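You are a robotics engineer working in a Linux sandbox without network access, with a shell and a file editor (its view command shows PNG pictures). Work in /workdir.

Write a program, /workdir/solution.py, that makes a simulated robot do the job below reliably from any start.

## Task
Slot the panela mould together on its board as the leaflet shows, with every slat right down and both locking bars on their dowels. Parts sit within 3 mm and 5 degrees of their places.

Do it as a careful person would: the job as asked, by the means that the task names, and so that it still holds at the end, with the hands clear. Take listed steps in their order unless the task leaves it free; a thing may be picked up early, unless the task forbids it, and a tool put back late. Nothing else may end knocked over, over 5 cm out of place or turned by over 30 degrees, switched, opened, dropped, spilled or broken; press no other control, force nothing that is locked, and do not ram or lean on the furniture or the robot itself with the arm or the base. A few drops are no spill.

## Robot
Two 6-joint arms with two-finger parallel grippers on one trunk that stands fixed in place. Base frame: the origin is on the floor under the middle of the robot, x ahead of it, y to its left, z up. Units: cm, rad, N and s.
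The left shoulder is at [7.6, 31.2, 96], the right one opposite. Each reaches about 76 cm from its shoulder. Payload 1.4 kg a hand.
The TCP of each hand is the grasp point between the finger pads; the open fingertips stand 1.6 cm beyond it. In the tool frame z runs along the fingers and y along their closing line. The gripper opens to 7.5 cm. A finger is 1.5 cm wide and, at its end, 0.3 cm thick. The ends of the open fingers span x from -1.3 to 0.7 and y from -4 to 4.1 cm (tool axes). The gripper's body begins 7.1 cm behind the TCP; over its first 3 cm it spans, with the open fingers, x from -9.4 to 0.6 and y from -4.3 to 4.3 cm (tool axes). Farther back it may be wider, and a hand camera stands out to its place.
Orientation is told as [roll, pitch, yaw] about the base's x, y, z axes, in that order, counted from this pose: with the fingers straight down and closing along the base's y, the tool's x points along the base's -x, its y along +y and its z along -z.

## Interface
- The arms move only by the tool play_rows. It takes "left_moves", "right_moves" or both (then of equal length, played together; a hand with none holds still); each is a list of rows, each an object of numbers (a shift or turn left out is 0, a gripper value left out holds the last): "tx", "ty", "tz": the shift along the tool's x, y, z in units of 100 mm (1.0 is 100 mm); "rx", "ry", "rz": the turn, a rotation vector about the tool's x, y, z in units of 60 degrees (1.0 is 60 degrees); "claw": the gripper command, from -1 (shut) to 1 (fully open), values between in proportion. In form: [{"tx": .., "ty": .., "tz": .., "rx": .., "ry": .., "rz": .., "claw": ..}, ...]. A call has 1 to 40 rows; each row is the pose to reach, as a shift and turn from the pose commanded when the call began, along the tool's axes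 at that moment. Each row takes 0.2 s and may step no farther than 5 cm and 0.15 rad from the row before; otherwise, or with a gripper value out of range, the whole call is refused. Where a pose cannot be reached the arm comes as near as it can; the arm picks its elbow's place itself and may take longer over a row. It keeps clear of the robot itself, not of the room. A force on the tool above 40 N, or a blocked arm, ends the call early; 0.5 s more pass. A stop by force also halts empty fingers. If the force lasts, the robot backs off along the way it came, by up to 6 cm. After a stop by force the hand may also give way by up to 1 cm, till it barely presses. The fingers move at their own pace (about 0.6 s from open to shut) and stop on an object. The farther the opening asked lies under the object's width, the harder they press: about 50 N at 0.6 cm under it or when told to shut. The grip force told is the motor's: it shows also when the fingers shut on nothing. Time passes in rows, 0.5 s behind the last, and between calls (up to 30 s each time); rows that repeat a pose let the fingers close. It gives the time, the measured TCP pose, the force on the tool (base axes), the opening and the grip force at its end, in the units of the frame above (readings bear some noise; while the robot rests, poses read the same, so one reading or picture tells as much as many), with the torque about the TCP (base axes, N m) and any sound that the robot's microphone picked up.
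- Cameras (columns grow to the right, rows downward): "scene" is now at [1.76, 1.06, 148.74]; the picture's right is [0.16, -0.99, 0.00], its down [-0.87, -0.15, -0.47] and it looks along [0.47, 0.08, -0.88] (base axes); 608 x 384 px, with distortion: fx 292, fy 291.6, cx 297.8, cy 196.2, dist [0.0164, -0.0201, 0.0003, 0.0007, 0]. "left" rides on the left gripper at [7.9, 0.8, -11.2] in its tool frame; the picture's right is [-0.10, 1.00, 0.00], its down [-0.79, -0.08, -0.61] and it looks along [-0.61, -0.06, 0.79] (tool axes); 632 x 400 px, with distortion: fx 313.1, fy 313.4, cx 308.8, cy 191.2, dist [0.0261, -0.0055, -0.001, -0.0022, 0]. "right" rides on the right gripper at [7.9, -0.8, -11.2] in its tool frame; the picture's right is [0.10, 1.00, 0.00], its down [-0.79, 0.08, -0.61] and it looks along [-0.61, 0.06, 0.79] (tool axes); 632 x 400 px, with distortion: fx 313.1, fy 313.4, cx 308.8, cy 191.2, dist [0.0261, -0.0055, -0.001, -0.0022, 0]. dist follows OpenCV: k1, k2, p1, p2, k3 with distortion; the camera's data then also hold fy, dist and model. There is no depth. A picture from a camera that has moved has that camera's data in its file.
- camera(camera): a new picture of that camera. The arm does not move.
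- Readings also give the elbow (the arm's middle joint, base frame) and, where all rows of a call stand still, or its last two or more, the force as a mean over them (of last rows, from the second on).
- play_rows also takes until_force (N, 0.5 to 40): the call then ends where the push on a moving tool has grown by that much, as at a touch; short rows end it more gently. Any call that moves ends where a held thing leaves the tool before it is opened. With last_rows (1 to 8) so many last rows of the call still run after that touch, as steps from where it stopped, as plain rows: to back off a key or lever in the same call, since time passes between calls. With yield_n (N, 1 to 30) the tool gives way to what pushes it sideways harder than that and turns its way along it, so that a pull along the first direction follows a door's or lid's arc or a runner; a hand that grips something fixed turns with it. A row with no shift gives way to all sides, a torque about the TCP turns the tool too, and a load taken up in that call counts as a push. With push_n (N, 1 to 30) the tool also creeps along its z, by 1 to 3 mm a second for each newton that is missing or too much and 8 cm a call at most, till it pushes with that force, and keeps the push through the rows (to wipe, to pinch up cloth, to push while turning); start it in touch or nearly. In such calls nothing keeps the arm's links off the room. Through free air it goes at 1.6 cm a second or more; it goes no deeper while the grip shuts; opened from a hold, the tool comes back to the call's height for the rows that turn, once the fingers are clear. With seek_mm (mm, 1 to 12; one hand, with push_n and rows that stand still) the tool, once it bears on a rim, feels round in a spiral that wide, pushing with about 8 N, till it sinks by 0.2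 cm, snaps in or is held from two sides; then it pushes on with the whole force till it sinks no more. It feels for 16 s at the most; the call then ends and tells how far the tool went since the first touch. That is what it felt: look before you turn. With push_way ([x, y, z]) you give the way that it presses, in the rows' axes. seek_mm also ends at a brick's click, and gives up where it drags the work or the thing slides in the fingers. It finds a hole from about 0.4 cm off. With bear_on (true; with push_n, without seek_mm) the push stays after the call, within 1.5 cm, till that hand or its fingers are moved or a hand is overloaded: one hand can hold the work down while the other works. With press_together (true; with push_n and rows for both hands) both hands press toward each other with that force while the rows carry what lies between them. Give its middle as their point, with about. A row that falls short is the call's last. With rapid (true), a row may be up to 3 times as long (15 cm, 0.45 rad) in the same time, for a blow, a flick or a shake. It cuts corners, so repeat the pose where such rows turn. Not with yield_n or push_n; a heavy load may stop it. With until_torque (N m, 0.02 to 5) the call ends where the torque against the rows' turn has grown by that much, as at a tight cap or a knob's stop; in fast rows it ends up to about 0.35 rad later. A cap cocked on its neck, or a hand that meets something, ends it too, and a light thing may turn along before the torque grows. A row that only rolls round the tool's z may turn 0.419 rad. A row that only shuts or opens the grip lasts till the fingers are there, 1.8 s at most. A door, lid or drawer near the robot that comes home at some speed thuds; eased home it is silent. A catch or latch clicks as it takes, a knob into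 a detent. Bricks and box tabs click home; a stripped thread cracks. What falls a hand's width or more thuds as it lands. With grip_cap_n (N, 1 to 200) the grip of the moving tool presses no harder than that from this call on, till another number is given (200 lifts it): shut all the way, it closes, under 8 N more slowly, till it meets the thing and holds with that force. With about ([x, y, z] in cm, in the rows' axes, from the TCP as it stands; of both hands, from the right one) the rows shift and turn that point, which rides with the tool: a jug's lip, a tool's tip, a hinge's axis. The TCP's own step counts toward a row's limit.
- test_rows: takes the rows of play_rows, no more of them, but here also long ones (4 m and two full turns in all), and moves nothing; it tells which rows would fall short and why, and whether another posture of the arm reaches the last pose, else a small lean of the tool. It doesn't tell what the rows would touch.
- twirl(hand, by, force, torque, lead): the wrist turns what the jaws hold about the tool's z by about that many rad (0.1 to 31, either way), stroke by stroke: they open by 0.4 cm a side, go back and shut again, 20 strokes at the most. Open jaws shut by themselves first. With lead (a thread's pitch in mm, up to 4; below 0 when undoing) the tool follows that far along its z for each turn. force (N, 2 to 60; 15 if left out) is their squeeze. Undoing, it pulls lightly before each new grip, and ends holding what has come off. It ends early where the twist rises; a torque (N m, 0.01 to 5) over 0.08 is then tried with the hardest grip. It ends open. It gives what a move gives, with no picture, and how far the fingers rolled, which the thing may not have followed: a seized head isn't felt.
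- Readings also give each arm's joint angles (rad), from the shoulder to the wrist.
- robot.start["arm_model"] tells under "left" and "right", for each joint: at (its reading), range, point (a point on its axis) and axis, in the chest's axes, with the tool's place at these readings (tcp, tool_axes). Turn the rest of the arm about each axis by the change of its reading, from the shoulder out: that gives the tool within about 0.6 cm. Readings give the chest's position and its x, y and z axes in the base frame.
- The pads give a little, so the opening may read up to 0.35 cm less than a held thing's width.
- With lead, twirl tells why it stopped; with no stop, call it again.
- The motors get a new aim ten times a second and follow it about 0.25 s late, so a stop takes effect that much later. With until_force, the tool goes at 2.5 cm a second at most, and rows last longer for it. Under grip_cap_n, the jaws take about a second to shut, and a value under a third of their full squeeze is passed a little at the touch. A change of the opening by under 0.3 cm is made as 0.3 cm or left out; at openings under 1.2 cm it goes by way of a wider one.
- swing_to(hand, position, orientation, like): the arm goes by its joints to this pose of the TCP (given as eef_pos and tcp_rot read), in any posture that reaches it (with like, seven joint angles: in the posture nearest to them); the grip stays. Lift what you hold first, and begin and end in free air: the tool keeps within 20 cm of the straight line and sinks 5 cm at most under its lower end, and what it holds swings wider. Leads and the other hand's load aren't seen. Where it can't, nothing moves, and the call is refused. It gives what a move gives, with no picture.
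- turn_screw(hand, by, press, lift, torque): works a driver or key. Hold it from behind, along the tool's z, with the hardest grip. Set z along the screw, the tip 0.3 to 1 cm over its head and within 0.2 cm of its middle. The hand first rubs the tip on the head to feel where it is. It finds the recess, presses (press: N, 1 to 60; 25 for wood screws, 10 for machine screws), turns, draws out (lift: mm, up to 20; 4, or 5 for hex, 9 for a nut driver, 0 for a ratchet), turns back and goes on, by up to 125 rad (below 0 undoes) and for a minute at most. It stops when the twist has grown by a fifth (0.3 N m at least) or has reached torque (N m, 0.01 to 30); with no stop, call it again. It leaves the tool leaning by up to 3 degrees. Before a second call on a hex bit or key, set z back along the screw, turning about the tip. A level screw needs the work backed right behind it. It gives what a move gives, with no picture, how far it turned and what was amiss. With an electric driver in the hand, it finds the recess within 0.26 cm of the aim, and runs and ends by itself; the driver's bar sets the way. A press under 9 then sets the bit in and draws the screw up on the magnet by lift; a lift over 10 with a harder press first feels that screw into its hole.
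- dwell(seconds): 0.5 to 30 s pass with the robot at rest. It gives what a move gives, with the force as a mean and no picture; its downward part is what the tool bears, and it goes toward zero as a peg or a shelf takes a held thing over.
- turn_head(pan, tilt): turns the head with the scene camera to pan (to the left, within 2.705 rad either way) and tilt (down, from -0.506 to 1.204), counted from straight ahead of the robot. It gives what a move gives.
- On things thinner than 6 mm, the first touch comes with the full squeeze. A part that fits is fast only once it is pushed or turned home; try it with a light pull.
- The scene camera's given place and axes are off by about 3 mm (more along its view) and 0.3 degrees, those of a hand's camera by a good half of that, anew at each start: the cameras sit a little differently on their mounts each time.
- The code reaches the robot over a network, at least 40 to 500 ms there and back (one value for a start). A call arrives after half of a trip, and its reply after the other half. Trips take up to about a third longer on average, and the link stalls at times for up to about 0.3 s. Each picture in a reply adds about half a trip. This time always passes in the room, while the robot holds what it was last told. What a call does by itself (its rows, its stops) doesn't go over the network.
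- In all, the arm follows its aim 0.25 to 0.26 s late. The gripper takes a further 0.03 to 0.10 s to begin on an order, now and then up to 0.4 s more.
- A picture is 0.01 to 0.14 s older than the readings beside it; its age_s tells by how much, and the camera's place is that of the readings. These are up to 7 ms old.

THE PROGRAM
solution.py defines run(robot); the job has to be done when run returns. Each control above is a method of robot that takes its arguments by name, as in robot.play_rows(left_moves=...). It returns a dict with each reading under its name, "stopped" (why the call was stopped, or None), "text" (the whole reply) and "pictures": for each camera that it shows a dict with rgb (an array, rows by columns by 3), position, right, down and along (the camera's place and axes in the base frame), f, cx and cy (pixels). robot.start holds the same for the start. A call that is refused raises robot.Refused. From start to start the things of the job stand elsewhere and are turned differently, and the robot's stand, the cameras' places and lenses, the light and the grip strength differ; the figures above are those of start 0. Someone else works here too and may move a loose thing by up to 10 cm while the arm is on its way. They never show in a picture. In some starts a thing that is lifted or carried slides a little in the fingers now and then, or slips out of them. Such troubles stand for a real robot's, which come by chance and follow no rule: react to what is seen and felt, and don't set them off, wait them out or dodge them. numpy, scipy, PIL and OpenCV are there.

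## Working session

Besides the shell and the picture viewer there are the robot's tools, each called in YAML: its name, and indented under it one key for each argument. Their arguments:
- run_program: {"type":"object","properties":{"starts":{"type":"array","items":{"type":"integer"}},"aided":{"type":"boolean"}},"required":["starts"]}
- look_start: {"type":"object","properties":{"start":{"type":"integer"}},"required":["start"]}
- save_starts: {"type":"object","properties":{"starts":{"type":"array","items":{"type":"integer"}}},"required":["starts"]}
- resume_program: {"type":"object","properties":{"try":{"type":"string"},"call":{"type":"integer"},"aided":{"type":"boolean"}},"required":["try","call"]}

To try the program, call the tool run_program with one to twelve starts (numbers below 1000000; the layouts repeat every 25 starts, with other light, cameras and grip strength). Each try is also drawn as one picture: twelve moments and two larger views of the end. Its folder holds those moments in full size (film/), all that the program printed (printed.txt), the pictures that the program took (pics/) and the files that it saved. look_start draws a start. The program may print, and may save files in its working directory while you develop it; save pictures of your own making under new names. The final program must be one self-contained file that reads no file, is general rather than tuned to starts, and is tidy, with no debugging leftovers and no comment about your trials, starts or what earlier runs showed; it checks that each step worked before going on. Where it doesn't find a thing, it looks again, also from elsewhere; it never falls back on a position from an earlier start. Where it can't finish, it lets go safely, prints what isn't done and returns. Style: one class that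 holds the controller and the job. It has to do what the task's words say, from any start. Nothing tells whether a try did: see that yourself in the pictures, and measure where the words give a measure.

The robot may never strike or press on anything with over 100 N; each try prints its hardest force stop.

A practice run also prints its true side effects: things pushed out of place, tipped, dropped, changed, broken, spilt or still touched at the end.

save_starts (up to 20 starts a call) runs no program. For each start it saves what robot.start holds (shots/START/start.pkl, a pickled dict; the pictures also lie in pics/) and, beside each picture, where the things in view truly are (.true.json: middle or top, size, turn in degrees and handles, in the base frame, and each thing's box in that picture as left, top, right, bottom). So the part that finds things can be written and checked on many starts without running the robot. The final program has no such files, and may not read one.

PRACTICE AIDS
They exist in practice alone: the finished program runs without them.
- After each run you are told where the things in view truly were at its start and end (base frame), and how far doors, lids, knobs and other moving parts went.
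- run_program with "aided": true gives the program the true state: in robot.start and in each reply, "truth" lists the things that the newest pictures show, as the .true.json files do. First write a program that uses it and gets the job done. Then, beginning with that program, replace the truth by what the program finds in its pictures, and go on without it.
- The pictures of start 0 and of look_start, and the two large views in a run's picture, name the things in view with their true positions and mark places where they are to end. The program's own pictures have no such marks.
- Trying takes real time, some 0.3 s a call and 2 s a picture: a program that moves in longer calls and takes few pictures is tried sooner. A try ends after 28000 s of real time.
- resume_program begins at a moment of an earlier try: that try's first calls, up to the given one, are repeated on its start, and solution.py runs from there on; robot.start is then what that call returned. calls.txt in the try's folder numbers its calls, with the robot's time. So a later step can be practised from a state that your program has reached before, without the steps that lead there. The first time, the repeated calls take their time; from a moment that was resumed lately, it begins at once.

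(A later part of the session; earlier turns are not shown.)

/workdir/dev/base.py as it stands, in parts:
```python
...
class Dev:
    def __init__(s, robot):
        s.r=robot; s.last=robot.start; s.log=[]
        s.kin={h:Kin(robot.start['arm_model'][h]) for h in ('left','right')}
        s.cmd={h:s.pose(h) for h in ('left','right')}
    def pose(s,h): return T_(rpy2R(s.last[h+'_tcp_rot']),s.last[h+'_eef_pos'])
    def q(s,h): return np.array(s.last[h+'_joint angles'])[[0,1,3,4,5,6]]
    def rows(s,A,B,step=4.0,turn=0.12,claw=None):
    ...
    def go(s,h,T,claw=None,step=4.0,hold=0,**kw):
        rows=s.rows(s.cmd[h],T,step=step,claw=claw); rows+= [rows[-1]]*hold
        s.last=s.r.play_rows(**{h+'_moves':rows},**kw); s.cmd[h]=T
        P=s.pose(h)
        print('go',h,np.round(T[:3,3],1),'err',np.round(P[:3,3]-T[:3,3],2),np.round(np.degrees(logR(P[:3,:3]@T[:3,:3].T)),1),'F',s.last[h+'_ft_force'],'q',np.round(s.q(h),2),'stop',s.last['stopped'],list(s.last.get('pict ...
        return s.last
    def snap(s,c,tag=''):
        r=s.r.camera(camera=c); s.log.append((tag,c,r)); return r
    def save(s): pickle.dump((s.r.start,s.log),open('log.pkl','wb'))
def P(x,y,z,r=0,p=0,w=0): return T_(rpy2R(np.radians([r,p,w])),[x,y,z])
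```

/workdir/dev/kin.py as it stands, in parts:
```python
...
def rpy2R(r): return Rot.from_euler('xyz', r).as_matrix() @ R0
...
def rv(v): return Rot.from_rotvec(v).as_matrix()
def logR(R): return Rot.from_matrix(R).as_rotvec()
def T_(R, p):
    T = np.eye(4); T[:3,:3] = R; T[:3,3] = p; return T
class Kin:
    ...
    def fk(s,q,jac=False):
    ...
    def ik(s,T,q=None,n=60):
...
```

View /workdir/pics/a.png

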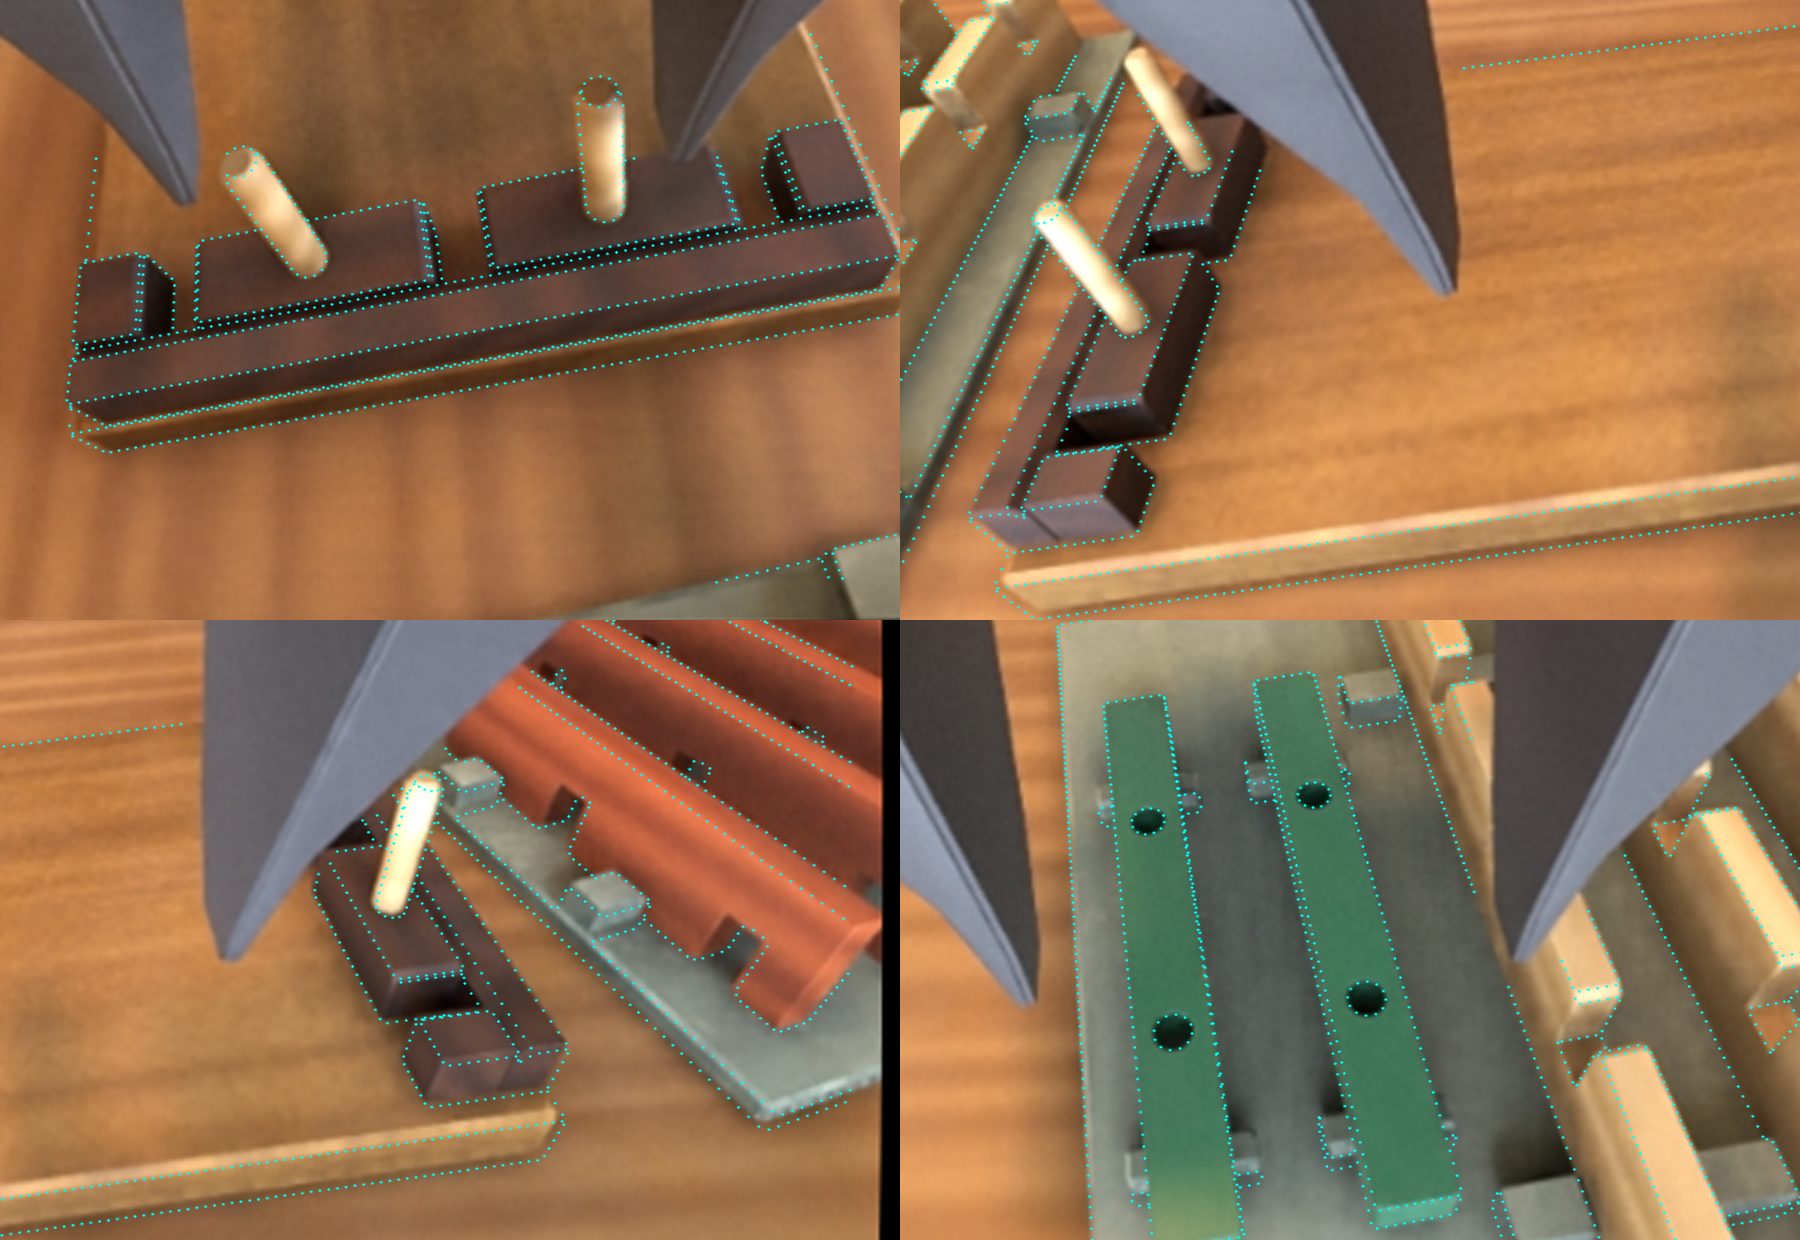

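```bash
cd /workdir/dev && python3 - <<'EOF'
s=open('base.py').read()
s=s.replace("s.log=[]","s.log=[]; s.mv=[]; s.quiet=False")
s=s.replace("        P=s.pose(h)\n        print(","        P=s.pose(h); s.mv.append((h,T,{k:v for k,v in s.last.items() if k not in('pictures','text')}))\n        if not s.quiet: print(")
s=s.replace("        rows=s.rows(s.cmd[h],T","        q,e=s.kin[h].ik(T,s.q(h))\n        if e>0.05 or q[2]<0.5: print('UNREACHABLE',T[:3,3],q); return\n        rows=s.rows(s.cmd[h],T")
s=s.replace("s.log.append((tag,c,r))","r.update({k:v for k,v in s.last.items() if k not in r}); s.log.append((tag,c,r))")
s=s.replace("(s.r.start,s.log)","(s.r.start,s.log,s.mv)")
open('base.py','w').write(s)
EOF
cat > e2.py <<'EOF'
def run(robot):
    d=Dev(robot); th={}
    for t in robot.start['truth']: th.setdefault(t['name'],[]).append(t)
    bx,by,_=th['mould board'][0]['centre']; lx,ly,_=th['long slat rack'][0]['centre']; cx,cy,_=th['cross slat rack'][0]['centre']
    d.quiet=True
    for a in [(lx-10,ly,92,0,0,0),(lx-3,ly,85,0,-15,0),(lx,ly-4,86,0,-30,90),(lx-2,ly-4,86,0,-10,60),(lx-2,ly-4,87,0,-30,-70),(lx-2,ly-4,87,0,0,-90),
              (bx-2,by+13,87,0,-20,0),(bx-4,by+14,87,0,-10,-50),(bx+4,by+2,86,0,-40,0),(bx-8,by+2,88,0,-10,0),(bx-1,by-5,86,0,-40,0),(bx-5,by-11,87,0,-42,0),(bx-8,by,90,0,-15,-45)]:
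        if d.go('left',P(*a)): d.snap('left')
    A=P(bx,by+5,88,0,-35,0); d.go('left',A)
    for ax in range(6):
        for k in list(range(0,5))+list(range(5,-6,-1))+list(range(-4,1)):
            v=np.zeros(6); v[ax]=k*(0.15 if ax<3 else 0.008); B=A.copy(); B[:3,3]+=v[:3]; B[:3,:3]=rv(v[3:])@A[:3,:3]
            d.go('left',B)
    d.go('left',P(40,8,92,0,0,0))
    for c in(0.2,-0.3,-0.73,-1): d.go('left',d.cmd['left'],claw=c,hold=4); d.snap('left','claw'); print(c,d.last['left_gripper_width'],d.last['left_finger_force'])
    d.go('left',P(30,40,98),claw=1)
    for a in [(cx-12,cy,92,0,0,0),(cx-2,cy,85,0,-25,0),(cx,cy+4,85,0,-38,0),(cx-3,cy-5,86,0,-10,60),(bx-3,by-11,87,0,-38,0),(bx-6,by-5,86,0,-40,0),(bx-10,by-10,90,0,-15,45)]:
        if d.go('right',P(*a)): d.snap('right')
    d.go('right',P(40,-5,92,0,0,0))
    for c in(0.2,-0.3,-0.73,-1): d.go('right',d.cmd['right'],claw=c,hold=4); d.snap('right','claw')
    d.go('right',P(30,-40,98),claw=1)
    d.quiet=False
    def show():
        r=d.snap('scene'); print([(t['name'],t['centre'],t['yaw']) for t in r['truth'] if 'board' in t['name'] or 'rack' in t['name']])
    w=np.radians(th['mould board'][0]['yaw']+90); ex=np.array([np.cos(w),np.sin(w)]); ey=np.array([-ex[1],ex[0]]); c=np.array([bx,by])
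    d.go('left',P(*(c+8*ey),88,0,-25,np.degrees(w)),claw=-1); d.go('left',P(*(c+8*ey+3*ex),78.3,0,-25,np.degrees(w)))
    for y in(10,11,12,13,14): d.go('left',P(*(c+y*ey+3*ex),78.3,0,-25,np.degrees(w)),step=0.5)
    show()
    d.go('left',P(*(c+8*ey),88,0,-25,np.degrees(w)))
    show()
    d.save()
EOF
cat kin.py base.py e2.py > ../solution.py
```

```text
(no output)
```

run_program:
  starts: [0,2,4]
  aided: true

```text
start 0: the program ran to its end; ended at 185 s after 197 calls; force stops 0; side effects: none; picture: runs/004_start0/film.png
truly, at the start (base frame, cm): mould board middle [53.2, 9.4, 78.4], turned -89.0 degrees; long slat middle [53.8, 40.9, 77.3], turned 5.0 degrees; long slat middle [54.1, 36.4, 77.3], turned 5.0 degrees; long slat middle [54.5, 31.9, 77.3], turned 5.0 degrees; cross slat middle [54.8, -12.1, 77.3], turned 11.0 degrees; cross slat middle [55.7, -16.5, 77.3], turned 11.0 degrees; cross slat middle [56.6, -21.0, 77.3], turned 11.0 degrees; cross slat middle [57.5, -25.4, 77.3], turned 11.0 degrees; cross slat middle [58.4, -29.8, 77.3], turned 11.0 degrees; locking bar middle [53.0, 49.9, 76.8], turned 5.0 degrees; locking bar middle [53.4, 45.4, 76.8], turned 5.0 degrees; long slat rack middle [53.8, 40.9, 75.4], turned -85.0 degrees; cross slat rack middle [56.6, -21.0, 75.4], turned -79.0 degrees
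truly, at the end (base frame, cm): mould board middle [53.2, 9.5, 78.4], turned -89.0 degrees; long slat middle [53.8, 40.9, 77.3], turned 5.0 degrees; long slat middle [54.1, 36.4, 77.3], turned 5.0 degrees; long slat middle [54.5, 31.9, 77.3], turned 5.0 degrees; cross slat middle [54.8, -12.1, 77.3], turned 11.0 degrees; cross slat middle [55.7, -16.5, 77.3], turned 11.0 degrees; cross slat middle [56.6, -21.0, 77.3], turned 11.0 degrees; cross slat middle [57.5, -25.4, 77.3], turned 11.0 degrees; cross slat middle [58.4, -29.8, 77.3], turned 11.0 degrees; locking bar middle [53.4, 45.4, 76.8], turned 5.0 degrees; long slat rack middle [53.8, 40.9, 75.4], turned -85.0 degrees; leaflet middle [87.5, 6.4, 87.8], turned -107.0 degrees; cross slat rack middle [56.6, -21.0, 75.4], turned -79.0 degrees
0.2 4.5 0.0
-0.3 2.6 0.1
-0.73 0.99 0.1
-1 0.0 38.2
go left [53.1 17.4 88. ] err [-0.57  0.4   0.33] [-0.2  0.2 -0.4] F [-5.8, 2.6, -0.5] q [0.27 0.63 1.4  0.7  1.69 0.26] stop None [] t 176.9
go left [56.1 17.5 78.3] err [-0.61 -0.04  0.43] [-0.1  0.2 -0.1] F [-9.3, 2.2, 1.3] q [0.26 0.87 1.37 0.48 1.69 0.26] stop None [] t 178.1
go left [56.  19.5 78.3] err [ 0.18 -0.14  0.46] [ 0.  -0.6  0.2] F [2.4, -0.5, 1.2] q [0.22 0.87 1.37 0.46 1.68 0.22] stop None [] t 179.5
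go left [56.  20.5 78.3] err [ 0.05 -0.26  0.07] [ 0.1 -0.1  0.1] F [1.9, -1.9, 0.1] q [0.21 0.87 1.39 0.45 1.67 0.21] stop None [] t 180.5
go left [56.  21.5 78.3] err [ 0.07 -0.7  -0.05] [-0.5 -0.1 -0.3] F [4.2, -2.7, 1.3] q [0.19 0.87 1.4  0.44 1.65 0.19] stop None [] t 181.5
go left [56.  22.5 78.3] err [ 0.14 -1.36 -0.04] [-1.1 -0.3 -0.9] F [5.2, -3.9, -0.4] q [0.18 0.86 1.41 0.43 1.63 0.17] stop None [] t 182.5
go left [56.  23.5 78.3] err [ 0.15 -2.36  0.  ] [-2.4 -0.6 -1.9] F [5.1, -5.5, 0.4] q [0.17 0.86 1.43 0.41 1.6  0.16] stop None [] t 183.5
[('mould board', [53.2, 9.4, 78.4], -89.0), ('long slat rack', [53.8, 40.9, 75.4], -85.0), ('cross slat rack', [56.6, -21.0, 75.4], -79.0)]
go left [53.1 17.4 88. ] err [-0.43  0.18 -1.23] [ 0.1  1.2 -0.5] F [0.8, 0.0, -1.7] q [0.28 0.67 1.39 0.68 1.69 0.26] stop None [] t 184.9
[('mould board', [53.2, 9.5, 78.4], -89.0), ('long slat rack', [53.8, 40.9, 75.4], -85.0), ('cross slat rack', [56.6, -21.0, 75.4], -79.0)]

start 2: the program ran to its end; ended at 201 s after 197 calls; force stops 0; side effects: none; picture: runs/004_start2/film.png
truly, at the start (base frame, cm): mould board middle [53.0, 8.3, 78.4], turned -90.0 degrees; long slat middle [52.5, 38.9, 77.3], turned 5.0 degrees; long slat middle [52.8, 34.4, 77.3], turned 5.0 degrees; long slat middle [53.2, 29.9, 77.3], turned 5.0 degrees; cross slat middle [52.8, -14.3, 77.3], turned -4.0 degrees; cross slat middle [52.5, -18.8, 77.3], turned -4.0 degrees; cross slat middle [52.1, -23.3, 77.3], turned -4.0 degrees; cross slat middle [51.8, -27.8, 77.3], turned -4.0 degrees; cross slat middle [51.4, -32.3, 77.3], turned -4.0 degrees; locking bar middle [51.7, 47.8, 76.8], turned 5.0 degrees; locking bar middle [52.1, 43.3, 76.8], turned 5.0 degrees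; long slat rack middle [52.5, 38.9, 75.4], turned -85.0 degrees; cross slat rack middle [52.1, -23.3, 75.4], turned -94.0 degrees
truly, at the end (base frame, cm): mould board middle [53.0, 8.5, 78.4], turned -89.0 degrees; long slat middle [52.5, 38.9, 77.3], turned 5.0 degrees; long slat middle [52.8, 34.4, 77.3], turned 5.0 degrees; long slat middle [53.2, 29.9, 77.3], turned 5.0 degrees; cross slat middle [52.8, -14.3, 77.3], turned -4.0 degrees; cross slat middle [52.5, -18.8, 77.3], turned -4.0 degrees; cross slat middle [52.1, -23.3, 77.3], turned -4.0 degrees; cross slat middle [51.8, -27.8, 77.3], turned -4.0 degrees; cross slat middle [51.4, -32.3, 77.3], turned -4.0 degrees; locking bar middle [52.1, 43.3, 76.8], turned 5.0 degrees; long slat rack middle [52.5, 38.9, 75.4], turned -85.0 degrees; cross slat rack middle [52.1, -23.3, 75.4], turned -94.0 degrees; leaflet middle [88.6, 6.9, 87.8], turned -102.0 degrees
0.2 4.48 0.0
-0.3 2.6 0.0
-0.73 1.0 0.1
-1 0.0 41.6
go left [53.  16.3 88. ] err [-0.51  0.07  0.06] [-0.1  0.7 -0.3] F [-8.4, 3.2, -0.8] q [0.3  0.66 1.36 0.72 1.69 0.27] stop None [] t 191.8
go left [56.  16.3 78.3] err [-0.49 -0.29  0.26] [-0.1  0.6  0.2] F [-8.4, 2.4, 0.7] q [0.29 0.9  1.32 0.51 1.69 0.27] stop None [] t 193.1
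go left [56.  18.3 78.3] err [-0.14 -0.12 -0.24] [0.3 0.7 0.3] F [4.6, -1.3, 0.1] q [0.25 0.9  1.35 0.48 1.68 0.23] stop None [] t 194.6
go left [56.  19.3 78.3] err [-0.06 -0.46 -0.33] [-0.3  0.5 -0. ] F [9.8, -3.7, -1.1] q [0.23 0.89 1.36 0.46 1.66 0.21] stop None [] t 195.6
go left [56.  20.3 78.3] err [-0.01 -0.61 -0.36] [-0.5  0.4 -0.1] F [8.5, -3.7, -2.6] q [0.21 0.88 1.38 0.46 1.65 0.2 ] stop None [] t 196.7
go left [56.  21.3 78.3] err [-0.02 -1.48 -0.37] [-1.2  0.2 -1. ] F [6.8, -3.6, -0.3] q [0.2  0.88 1.4  0.44 1.63 0.18] stop None [] t 197.8
go left [56.  22.3 78.3] err [-0.1  -2.39 -0.3 ] [-2.5  0.3 -1.9] F [5.3, -4.4, 0.4] q [0.19 0.87 1.4  0.43 1.6  0.17] stop None [] t 198.9
[('mould board', [53.0, 8.4, 78.4], -89.0), ('long slat rack', [52.5, 38.9, 75.4], -85.0), ('cross slat rack', [52.1, -23.3, 75.4], -94.0)]
go left [53.  16.3 88. ] err [-0.36 -0.04 -1.18] [ 0.1  1.3 -0.4] F [-2.4, 0.9, -3.2] q [0.3  0.68 1.36 0.7  1.69 0.27] stop None [] t 200.4
[('mould board', [53.0, 8.5, 78.4], -89.0), ('long slat rack', [52.5, 38.9, 75.4], -85.0), ('cross slat rack', [52.1, -23.3, 75.4], -94.0)]

start 4: the program ran to its end; ended at 238 s after 197 calls; force stops 0; side effects: none; picture: runs/004_start4/film.png
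truly, at the start (base frame, cm): mould board middle [55.6, 7.0, 78.4], turned -90.0 degrees; long slat middle [55.3, 40.1, 77.3], turned 7.0 degrees; long slat middle [55.8, 35.6, 77.3], turned 7.0 degrees; long slat middle [56.4, 31.1, 77.3], turned 7.0 degrees; cross slat middle [57.6, -15.4, 77.3], turned -3.0 degrees; cross slat middle [57.3, -19.9, 77.3], turned -3.0 degrees; cross slat middle [57.1, -24.4, 77.3], turned -3.0 degrees; cross slat middle [56.8, -28.9, 77.3], turned -3.0 degrees; cross slat middle [56.6, -33.4, 77.3], turned -3.0 degrees; locking bar middle [54.2, 49.0, 76.8], turned 7.0 degrees; locking bar middle [54.7, 44.5, 76.8], turned 7.0 degrees; long slat rack middle [55.3, 40.1, 75.4], turned -83.0 degrees; cross slat rack middle [57.1, -24.4, 75.4], turned -93.0 degrees
truly, at the end (base frame, cm): mould board middle [55.6, 7.2, 78.4], turned -90.0 degrees; long slat middle [55.3, 40.1, 77.3], turned 7.0 degrees; long slat middle [55.8, 35.6, 77.3], turned 7.0 degrees; long slat middle [56.4, 31.1, 77.3], turned 7.0 degrees; cross slat middle [57.6, -15.4, 77.3], turned -3.0 degrees; cross slat middle [57.3, -19.9, 77.3], turned -3.0 degrees; cross slat middle [57.1, -24.4, 77.3], turned -3.0 degrees; cross slat middle [56.8, -28.9, 77.3], turned -3.0 degrees; cross slat middle [56.6, -33.4, 77.3], turned -3.0 degrees; long slat rack middle [55.3, 40.1, 75.4], turned -83.0 degrees; leaflet middle [87.7, 4.8, 87.8], turned -98.0 degrees; cross slat rack middle [57.1, -24.4, 75.4], turned -93.0 degrees
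0.2 4.5 0.1
-0.3 2.61 0.1
-0.73 0.99 0.1
-1 0.0 40.2
go left [55.6 15.  88. ] err [-0.13  0.07  0.37] [-0.1 -0.1 -0.1] F [0.3, 0.9, 0.4] q [0.31 0.78 1.13 0.81 1.7  0.28] stop None [] t 226.9
go left [58.6 15.  78.3] err [-0.34 -0.39  0.57] [-0.   0.2  0.1] F [-0.4, 0.2, 0.4] q [0.3  1.02 1.08 0.62 1.7  0.28] stop None [] t 228.4
go left [58.6 17.  78.3] err [-0.04 -0.79 -0.03] [-0.4  0.  -0.1] F [6.6, -3.2, 0.3] q [0.27 1.01 1.12 0.58 1.68 0.25] stop None [] t 230.1
go left [58.6 18.  78.3] err [ 0.06 -1.13 -0.04] [-1.   0.  -0.3] F [7.8, -3.3, 2.0] q [0.25 1.01 1.13 0.57 1.66 0.23] stop None [] t 231.3
go left [58.6 19.  78.3] err [ 0.18 -0.96 -0.05] [-1.2 -0.1 -0.3] F [5.4, -2.4, -0.7] q [0.23 1.   1.16 0.56 1.65 0.21] stop None [] t 232.6
go left [58.6 20.  78.3] err [ 0.09 -1.76 -0.03] [-1.6 -0.6 -1.2] F [7.5, -5.3, -0.1] q [0.22 0.98 1.19 0.53 1.63 0.2 ] stop None [] t 233.8
go left [58.6 21.  78.3] err [ 0.03 -2.67  0.04] [-2.7 -0.5 -2. ] F [5.9, -6.5, 1.0] q [0.22 0.97 1.2  0.52 1.61 0.18] stop None [] t 235.1
[('mould board', [55.6, 7.1, 78.4], -90.0), ('long slat rack', [55.3, 40.1, 75.4], -83.0), ('cross slat rack', [57.1, -24.4, 75.4], -93.0)]
go left [55.6 15.  88. ] err [-0.23  0.32 -1.24] [ 0.2  1.3 -0.3] F [1.3, 0.7, -3.0] q [0.3  0.81 1.14 0.79 1.69 0.27] stop None [] t 237.1
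[('mould board', [55.6, 7.2, 78.4], -90.0), ('long slat rack', [55.3, 40.1, 75.4], -83.0), ('cross slat rack', [57.1, -24.4, 75.4], -93.0)]
```

```bash
cd /workdir/dev; cat > an2.py <<'EOF'
from kin import *
import pickle
from PIL import Image, ImageDraw
np.set_printoptions(precision=3,suppress=True,linewidth=160)
im=Image.new('RGB',(1500,960),'white'); D=ImageDraw.Draw(im)
for si,st in enumerate((0,2,4)):
    start,log,mv=pickle.load(open(f'../runs/004_start{st}/log.pkl','rb'))
    k=Kin(start['arm_model']['left']); Q=[];C=[];FE=[];F=[];tt=[]
    for h,T,r in mv:
        if h!='left': continue
        q=np.array(r['left_joint angles'])[[0,1,3,4,5,6]]; M=T_(rpy2R(r['left_tcp_rot']),r['left_eef_pos']); Fk,J=k.fk(q,True)
        FE.append(np.r_[M[:3,3]-Fk[:3,3],np.degrees(logR(M[:3,:3]@Fk[:3,:3].T))])
        qm,_=k.ik(M,q); qc,_=k.ik(T,q); Q.append(qm); C.append(qc)
        J=J.copy(); J[:3]/=100; F.append(J.T@np.r_[r['left_ft_force'],r['left_torque']]); tt.append(r['t'])
    Q=np.array(Q);C=np.array(C);F=np.array(F); L=C-Q
    print(st,'fk err',np.abs(FE).max(0),'dt',np.median(np.diff(tt)))
    print(' lag big moves\n',(L[:13]*1000).round().T)
    print(' K',[round(np.polyfit(L[:,j],F[:,j],1)[0],1) for j in range(6)],'off',[round(np.polyfit(L[:,j],F[:,j],1)[1],2) for j in range(6)],'res',[round(np.std(F[:,j]-np.polyval(np.polyfit(L[:,j],F[:,j],1),L[:,j])),2) for j in range(6)])
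    if si<2:
      for j in range(6):
        y0=j*160+80; x0=si*750; D.line([(x0,y0),(x0+750,y0)],fill='grey')
        D.line([(x0+i*5.8,y0-(C[14+i,j]-C[13,j])*1300) for i in range(126)],fill='red'); D.line([(x0+i*5.8,y0-(Q[14+i,j]-C[13,j])*1300) for i in range(126)],fill='blue')
im.save('../pics/a.png')
EOF
python3 an2.py
```

```text
0 fk err [0.066 0.088 0.097 0.135 0.186 0.19 ] dt 0.7999999999999972
 lag big moves
 [[  6.   4.   6.  -4.  -3.   5.   4.   4.   5.   7.   6.   7.  -5.]
 [ 14.  13.  17.  -8.  14.  12. -18.  12.   9. -16.   4.   5.  22.]
 [ -4.  14. -17.  -6. -13.  -7.  17.  -8.  -1.  -2.  18. -11. -22.]
 [ -2. -15.  11.  -1.   5.   1. -15.   2. -16.   0. -24.  -2.  16.]
 [ -0.  -6.  12.  -8.  -4.   6.  10.  -1.   9.  -6.  12.  10.  -3.]
 [  6.   5.  10.  -8. -10. -11.   9. -10.   5.   7.  -4.   8.  -9.]]
 K [np.float64(-59.4), np.float64(29.8), np.float64(-99.3), np.float64(56.8), np.float64(-3.5), np.float64(-11.0)] off [np.float64(-0.04), np.float64(0.07), np.float64(0.18), np.float64(0.33), np.float64(-0.0), np.float64(-0.02)] res [np.float64(0.29), np.float64(0.62), np.float64(0.87), np.float64(0.77), np.float64(0.12), np.float64(0.09)]
2 fk err [0.055 0.089 0.098 0.132 0.176 0.164] dt 0.8999999999999986
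 lag big moves
 [[ -3.   3.   4.  -3.  -3.   6.   3.   4.   5.   4.   3.   1.  -3.]
 [ 10.  12.  21.  -7.  14.  11. -19.  10.  15. -10.  12.   9.  13.]
 [ -8.  13. -26. -11. -13.  -4.  11. -10. -22. -22.  11.  -8. -17.]
 [  4. -11.  15.   7.   6.   0.  -6.   6.   0.  13. -11.   2.  12.]
 [ -4.  -7.   6.  -7. -10.   9.   7.  -6.  11.  -3.   7.   5.  -8.]
 [  0.   6.   8.  -4. -11. -10.  11.  -9.  11.   5.  -7.   6.  -7.]]
 K [np.float64(-49.2), np.float64(31.7), np.float64(-113.1), np.float64(61.7), np.float64(-3.0), np.float64(-10.2)] off [np.float64(-0.02), np.float64(0.05), np.float64(-0.3), np.float64(0.09), np.float64(-0.01), np.float64(-0.01)] res [np.float64(0.32), np.float64(0.66), np.float64(0.97), np.float64(0.85), np.float64(0.12), np.float64(0.09)]
4 fk err [0.074 0.068 0.105 0.129 0.21  0.151] dt 1.0999999999999943
 lag big moves
 [[  9.   8.   4.  -6.  -4.   4.   4.   4.   5.   4.   4.   4.  -8.]
 [ 16.  14.  23.  -3.  17.  14. -14.  10.  21.   7.   3.   9.  22.]
 [-11.   6. -30. -20. -17.  -6.   3.  -4. -13. -33.  -7.  -4. -17.]
 [  1.  -9.  22.   9.   8.  10.  -8.   1.  -7.  20.   1.   7.  11.]
 [ -3.  -8.   6.  -4. -10.   6.   4.  -3.   9.  -4.  10.   9.  -5.]
 [  9.  14.  11.  -8.  -9.  -7.   7.  -8.   6.  10.  -3.   5.  -9.]]
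 K [np.float64(-55.0), np.float64(27.4), np.float64(-97.7), np.float64(56.9), np.float64(-6.3), np.float64(-9.1)] off [np.float64(-0.01), np.float64(0.08), np.float64(-0.06), np.float64(0.26), np.float64(0.01), np.float64(-0.01)] res [np.float64(0.34), np.float64(0.71), np.float64(0.99), np.float64(0.84), np.float64(0.13), np.float64(0.08)]
```

View /workdir/pics/a.png

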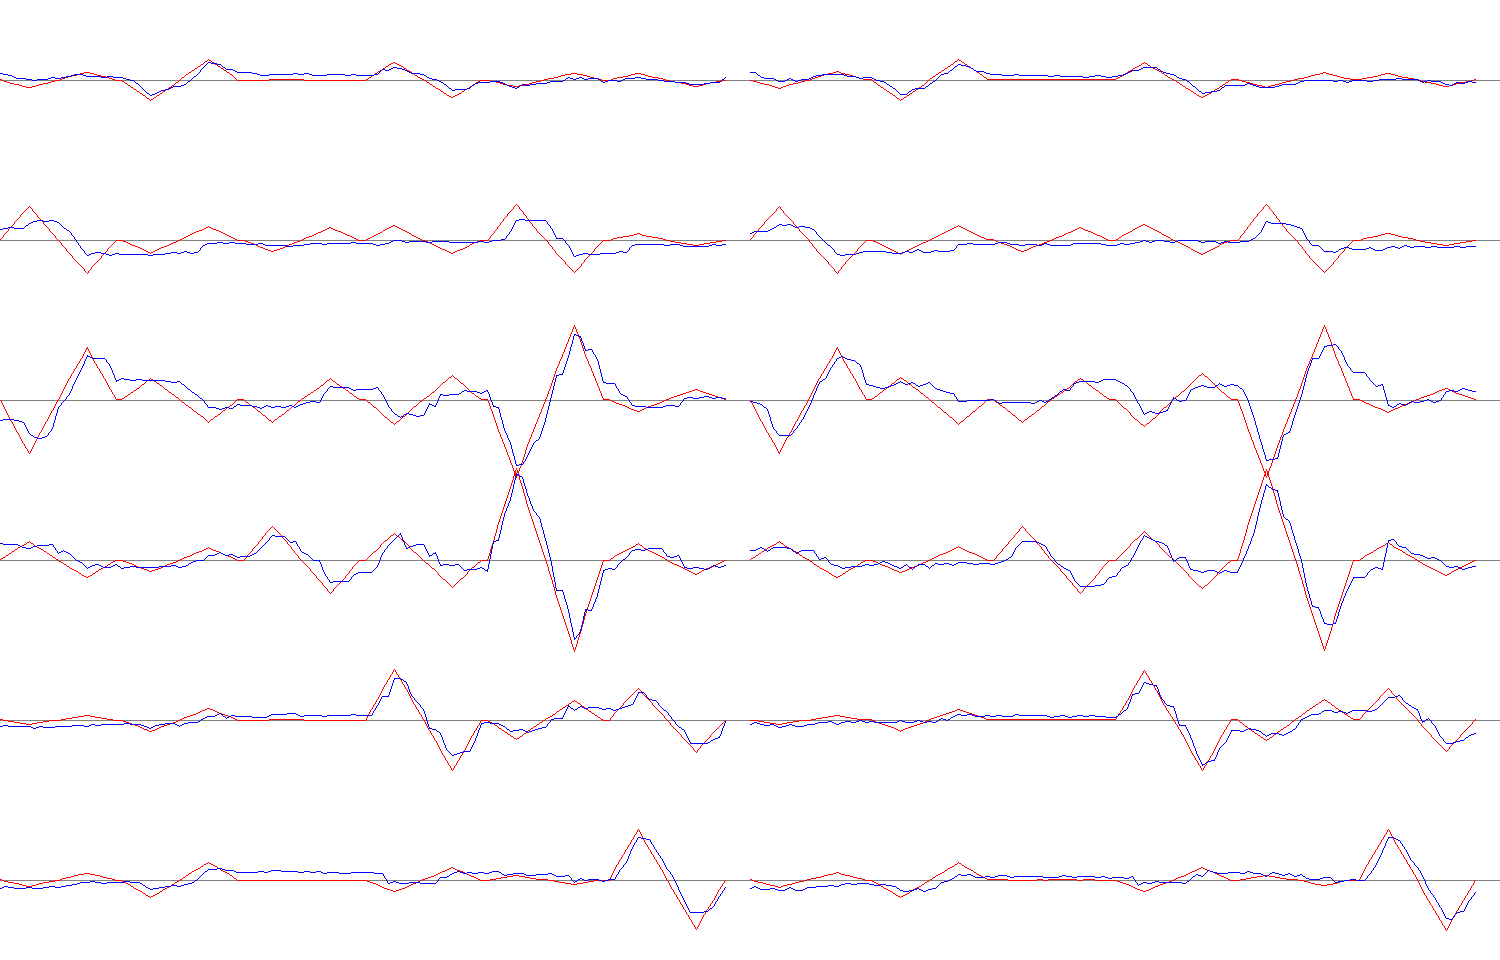

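```bash
cd /workdir/dev; cat > an3.py <<'EOF'
from kin import *
import pickle
np.set_printoptions(precision=3,suppress=True,linewidth=200)
for st in (0,4):
    start,log,mv=pickle.load(open(f'../runs/004_start{st}/log.pkl','rb'))
    k=Kin(start['arm_model']['left']); Q=[];C=[]
    for h,T,r in mv[:141]:
        q=np.array(r['left_joint angles'])[[0,1,3,4,5,6]]; qc,_=k.ik(T,q); Q.append(q); C.append(qc)
    Q=np.array(Q);C=np.array(C)
    for j,a in((0,35),(1,14),(1,98),(2,14),(2,98),(3,98),(4,77),(5,119)):
        print(j,'cmd',np.rint((C[a:a+21,j]-C[13,j])*1000).astype(int)); print('  got',np.rint((Q[a:a+21,j]-C[13,j])*1000).astype(int))
EOF
python3 an3.py
```

```text
0 cmd [  0  -3  -6 -10 -13 -16 -13 -10  -6  -3   0   3   6  10  13  16  13  10   6   3   0]
  got [  2   0   0  -5  -8 -10 -10  -8  -7  -5  -5  -3   0   6  11  14  14  13   9   9   6]
1 cmd [  0   5  10  16  21  26  21  16  10   5   0  -5 -10 -15 -20 -26 -20 -15 -10  -5   0]
  got [  7   9   9   9   9  13  14  14  14  14  13   9   6   0  -8 -13 -12 -12 -12 -12 -12]
1 cmd [  0   5  11  16  22  27  22  16  11   5   0  -5 -10 -15 -20 -25 -20 -15 -10  -5   0]
  got [ -3  -1  -1   0   6  14  14  14  14  14  14   9   0   0  -5 -12 -12 -12 -12 -12 -10]
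2 cmd [  0  -8 -16 -25 -33 -42 -33 -25 -16  -8   0   8  16  24  32  40  32  24  16   8   0]
  got [-14 -14 -14 -15 -19 -28 -29 -29 -26 -21  -5  -1   6  14  25  35  33  33  33  26  16]
2 cmd [  0 -12 -23 -35 -47 -59 -47 -35 -23 -12   0  12  23  34  46  57  46  34  23  12   0]
  got [  7  -3  -3 -22 -33 -49 -49 -42 -33 -29 -14   6  21  21  35  51  51  40  39  32  13]
3 cmd [  0  14  28  42  56  70  56  42  28  14   0 -14 -28 -42 -56 -70 -56 -42 -28 -14   0]
  got [ -8  13  13  34  45  64  64  48  38  31  15  -6 -25 -25 -41 -62 -56 -39 -39 -29  -8]
4 cmd [  0   8  16  23  31  39  31  23  16   8   0  -8 -16 -23 -31 -39 -31 -23 -16  -8   0]
  got [  3   3  10  17  19  33  31  28  19  14   9  -7  -7 -12 -21 -26 -26 -24 -24 -14  -3]
5 cmd [  0   8  15  23  31  39  31  23  15   8   0  -8 -15 -23 -31 -38 -31 -23 -15  -8   0]
  got [  0   0   7  14  25  33  33  32  23  16   9   4  -7 -17 -24 -24 -24 -24 -21 -12  -7]
0 cmd [  0  -3  -6  -9 -12 -15 -12  -9  -6  -3   0   3   6   9  12  15  12   9   6   3   0]
  got [ 2  0  0 -2 -7 -9 -9 -7 -5 -4 -4 -2  0  2  7  7  7  7  5  3  2]
1 cmd [  0   6  11  17  23  28  23  17  11   6   0  -6 -11 -17 -22 -28 -22 -17 -11  -6   0]
  got [10 10 12 12 12 12 12 12 10 10 10  7  3  2 -5 -9 -9 -9 -9 -9 -7]
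1 cmd [  0   6  12  18  25  31  25  18  12   6   0  -6 -12 -17 -23 -29 -23 -17 -12  -6   0]
  got [  0   0   0   5  10  12  12  12  12  12  10   9   2   0  -4 -14 -14 -14 -12 -12 -12]
2 cmd [  0  -9 -19 -28 -38 -48 -38 -28 -19  -9   0   9  19  28  37  46  37  28  19   9   0]
  got [-10 -10 -10 -15 -24 -31 -31 -31 -26 -12  -7   9   9  16  28  35  35  35  33  27  14]
2 cmd [  0 -13 -27 -40 -54 -68 -54 -40 -27 -13   0  13  26  39  52  65  52  39  26  13   0]
  got [ 11   6 -12 -26 -42 -43 -43 -43 -38 -21  -1   9  21  30  37  65  65  60  37  27  18]
3 cmd [  0  15  30  45  60  75  60  45  30  15   0 -15 -30 -44 -59 -74 -59 -44 -30 -15   0]
  got [ -9  -2  16  32  49  56  56  49  46  28   9  -5 -17 -28 -38 -71 -64 -57 -37 -23 -12]
4 cmd [  0   8  15  23  30  38  30  23  15   8   0  -8 -15 -23 -30 -38 -30 -23 -15  -8   0]
  got [ -4  -2   7  14  24  26  26  21  21  15   5   1  -9 -19 -25 -28 -28 -28 -16 -16 -11]
5 cmd [  0   8  15  23  31  39  31  23  15   8   0  -8 -15 -23 -31 -38 -31 -23 -15  -8   0]
  got [ -3   2   7  11  21  28  28  27  18  18  13   4  -7 -14 -24 -26 -26 -26 -22 -15  -7]
```

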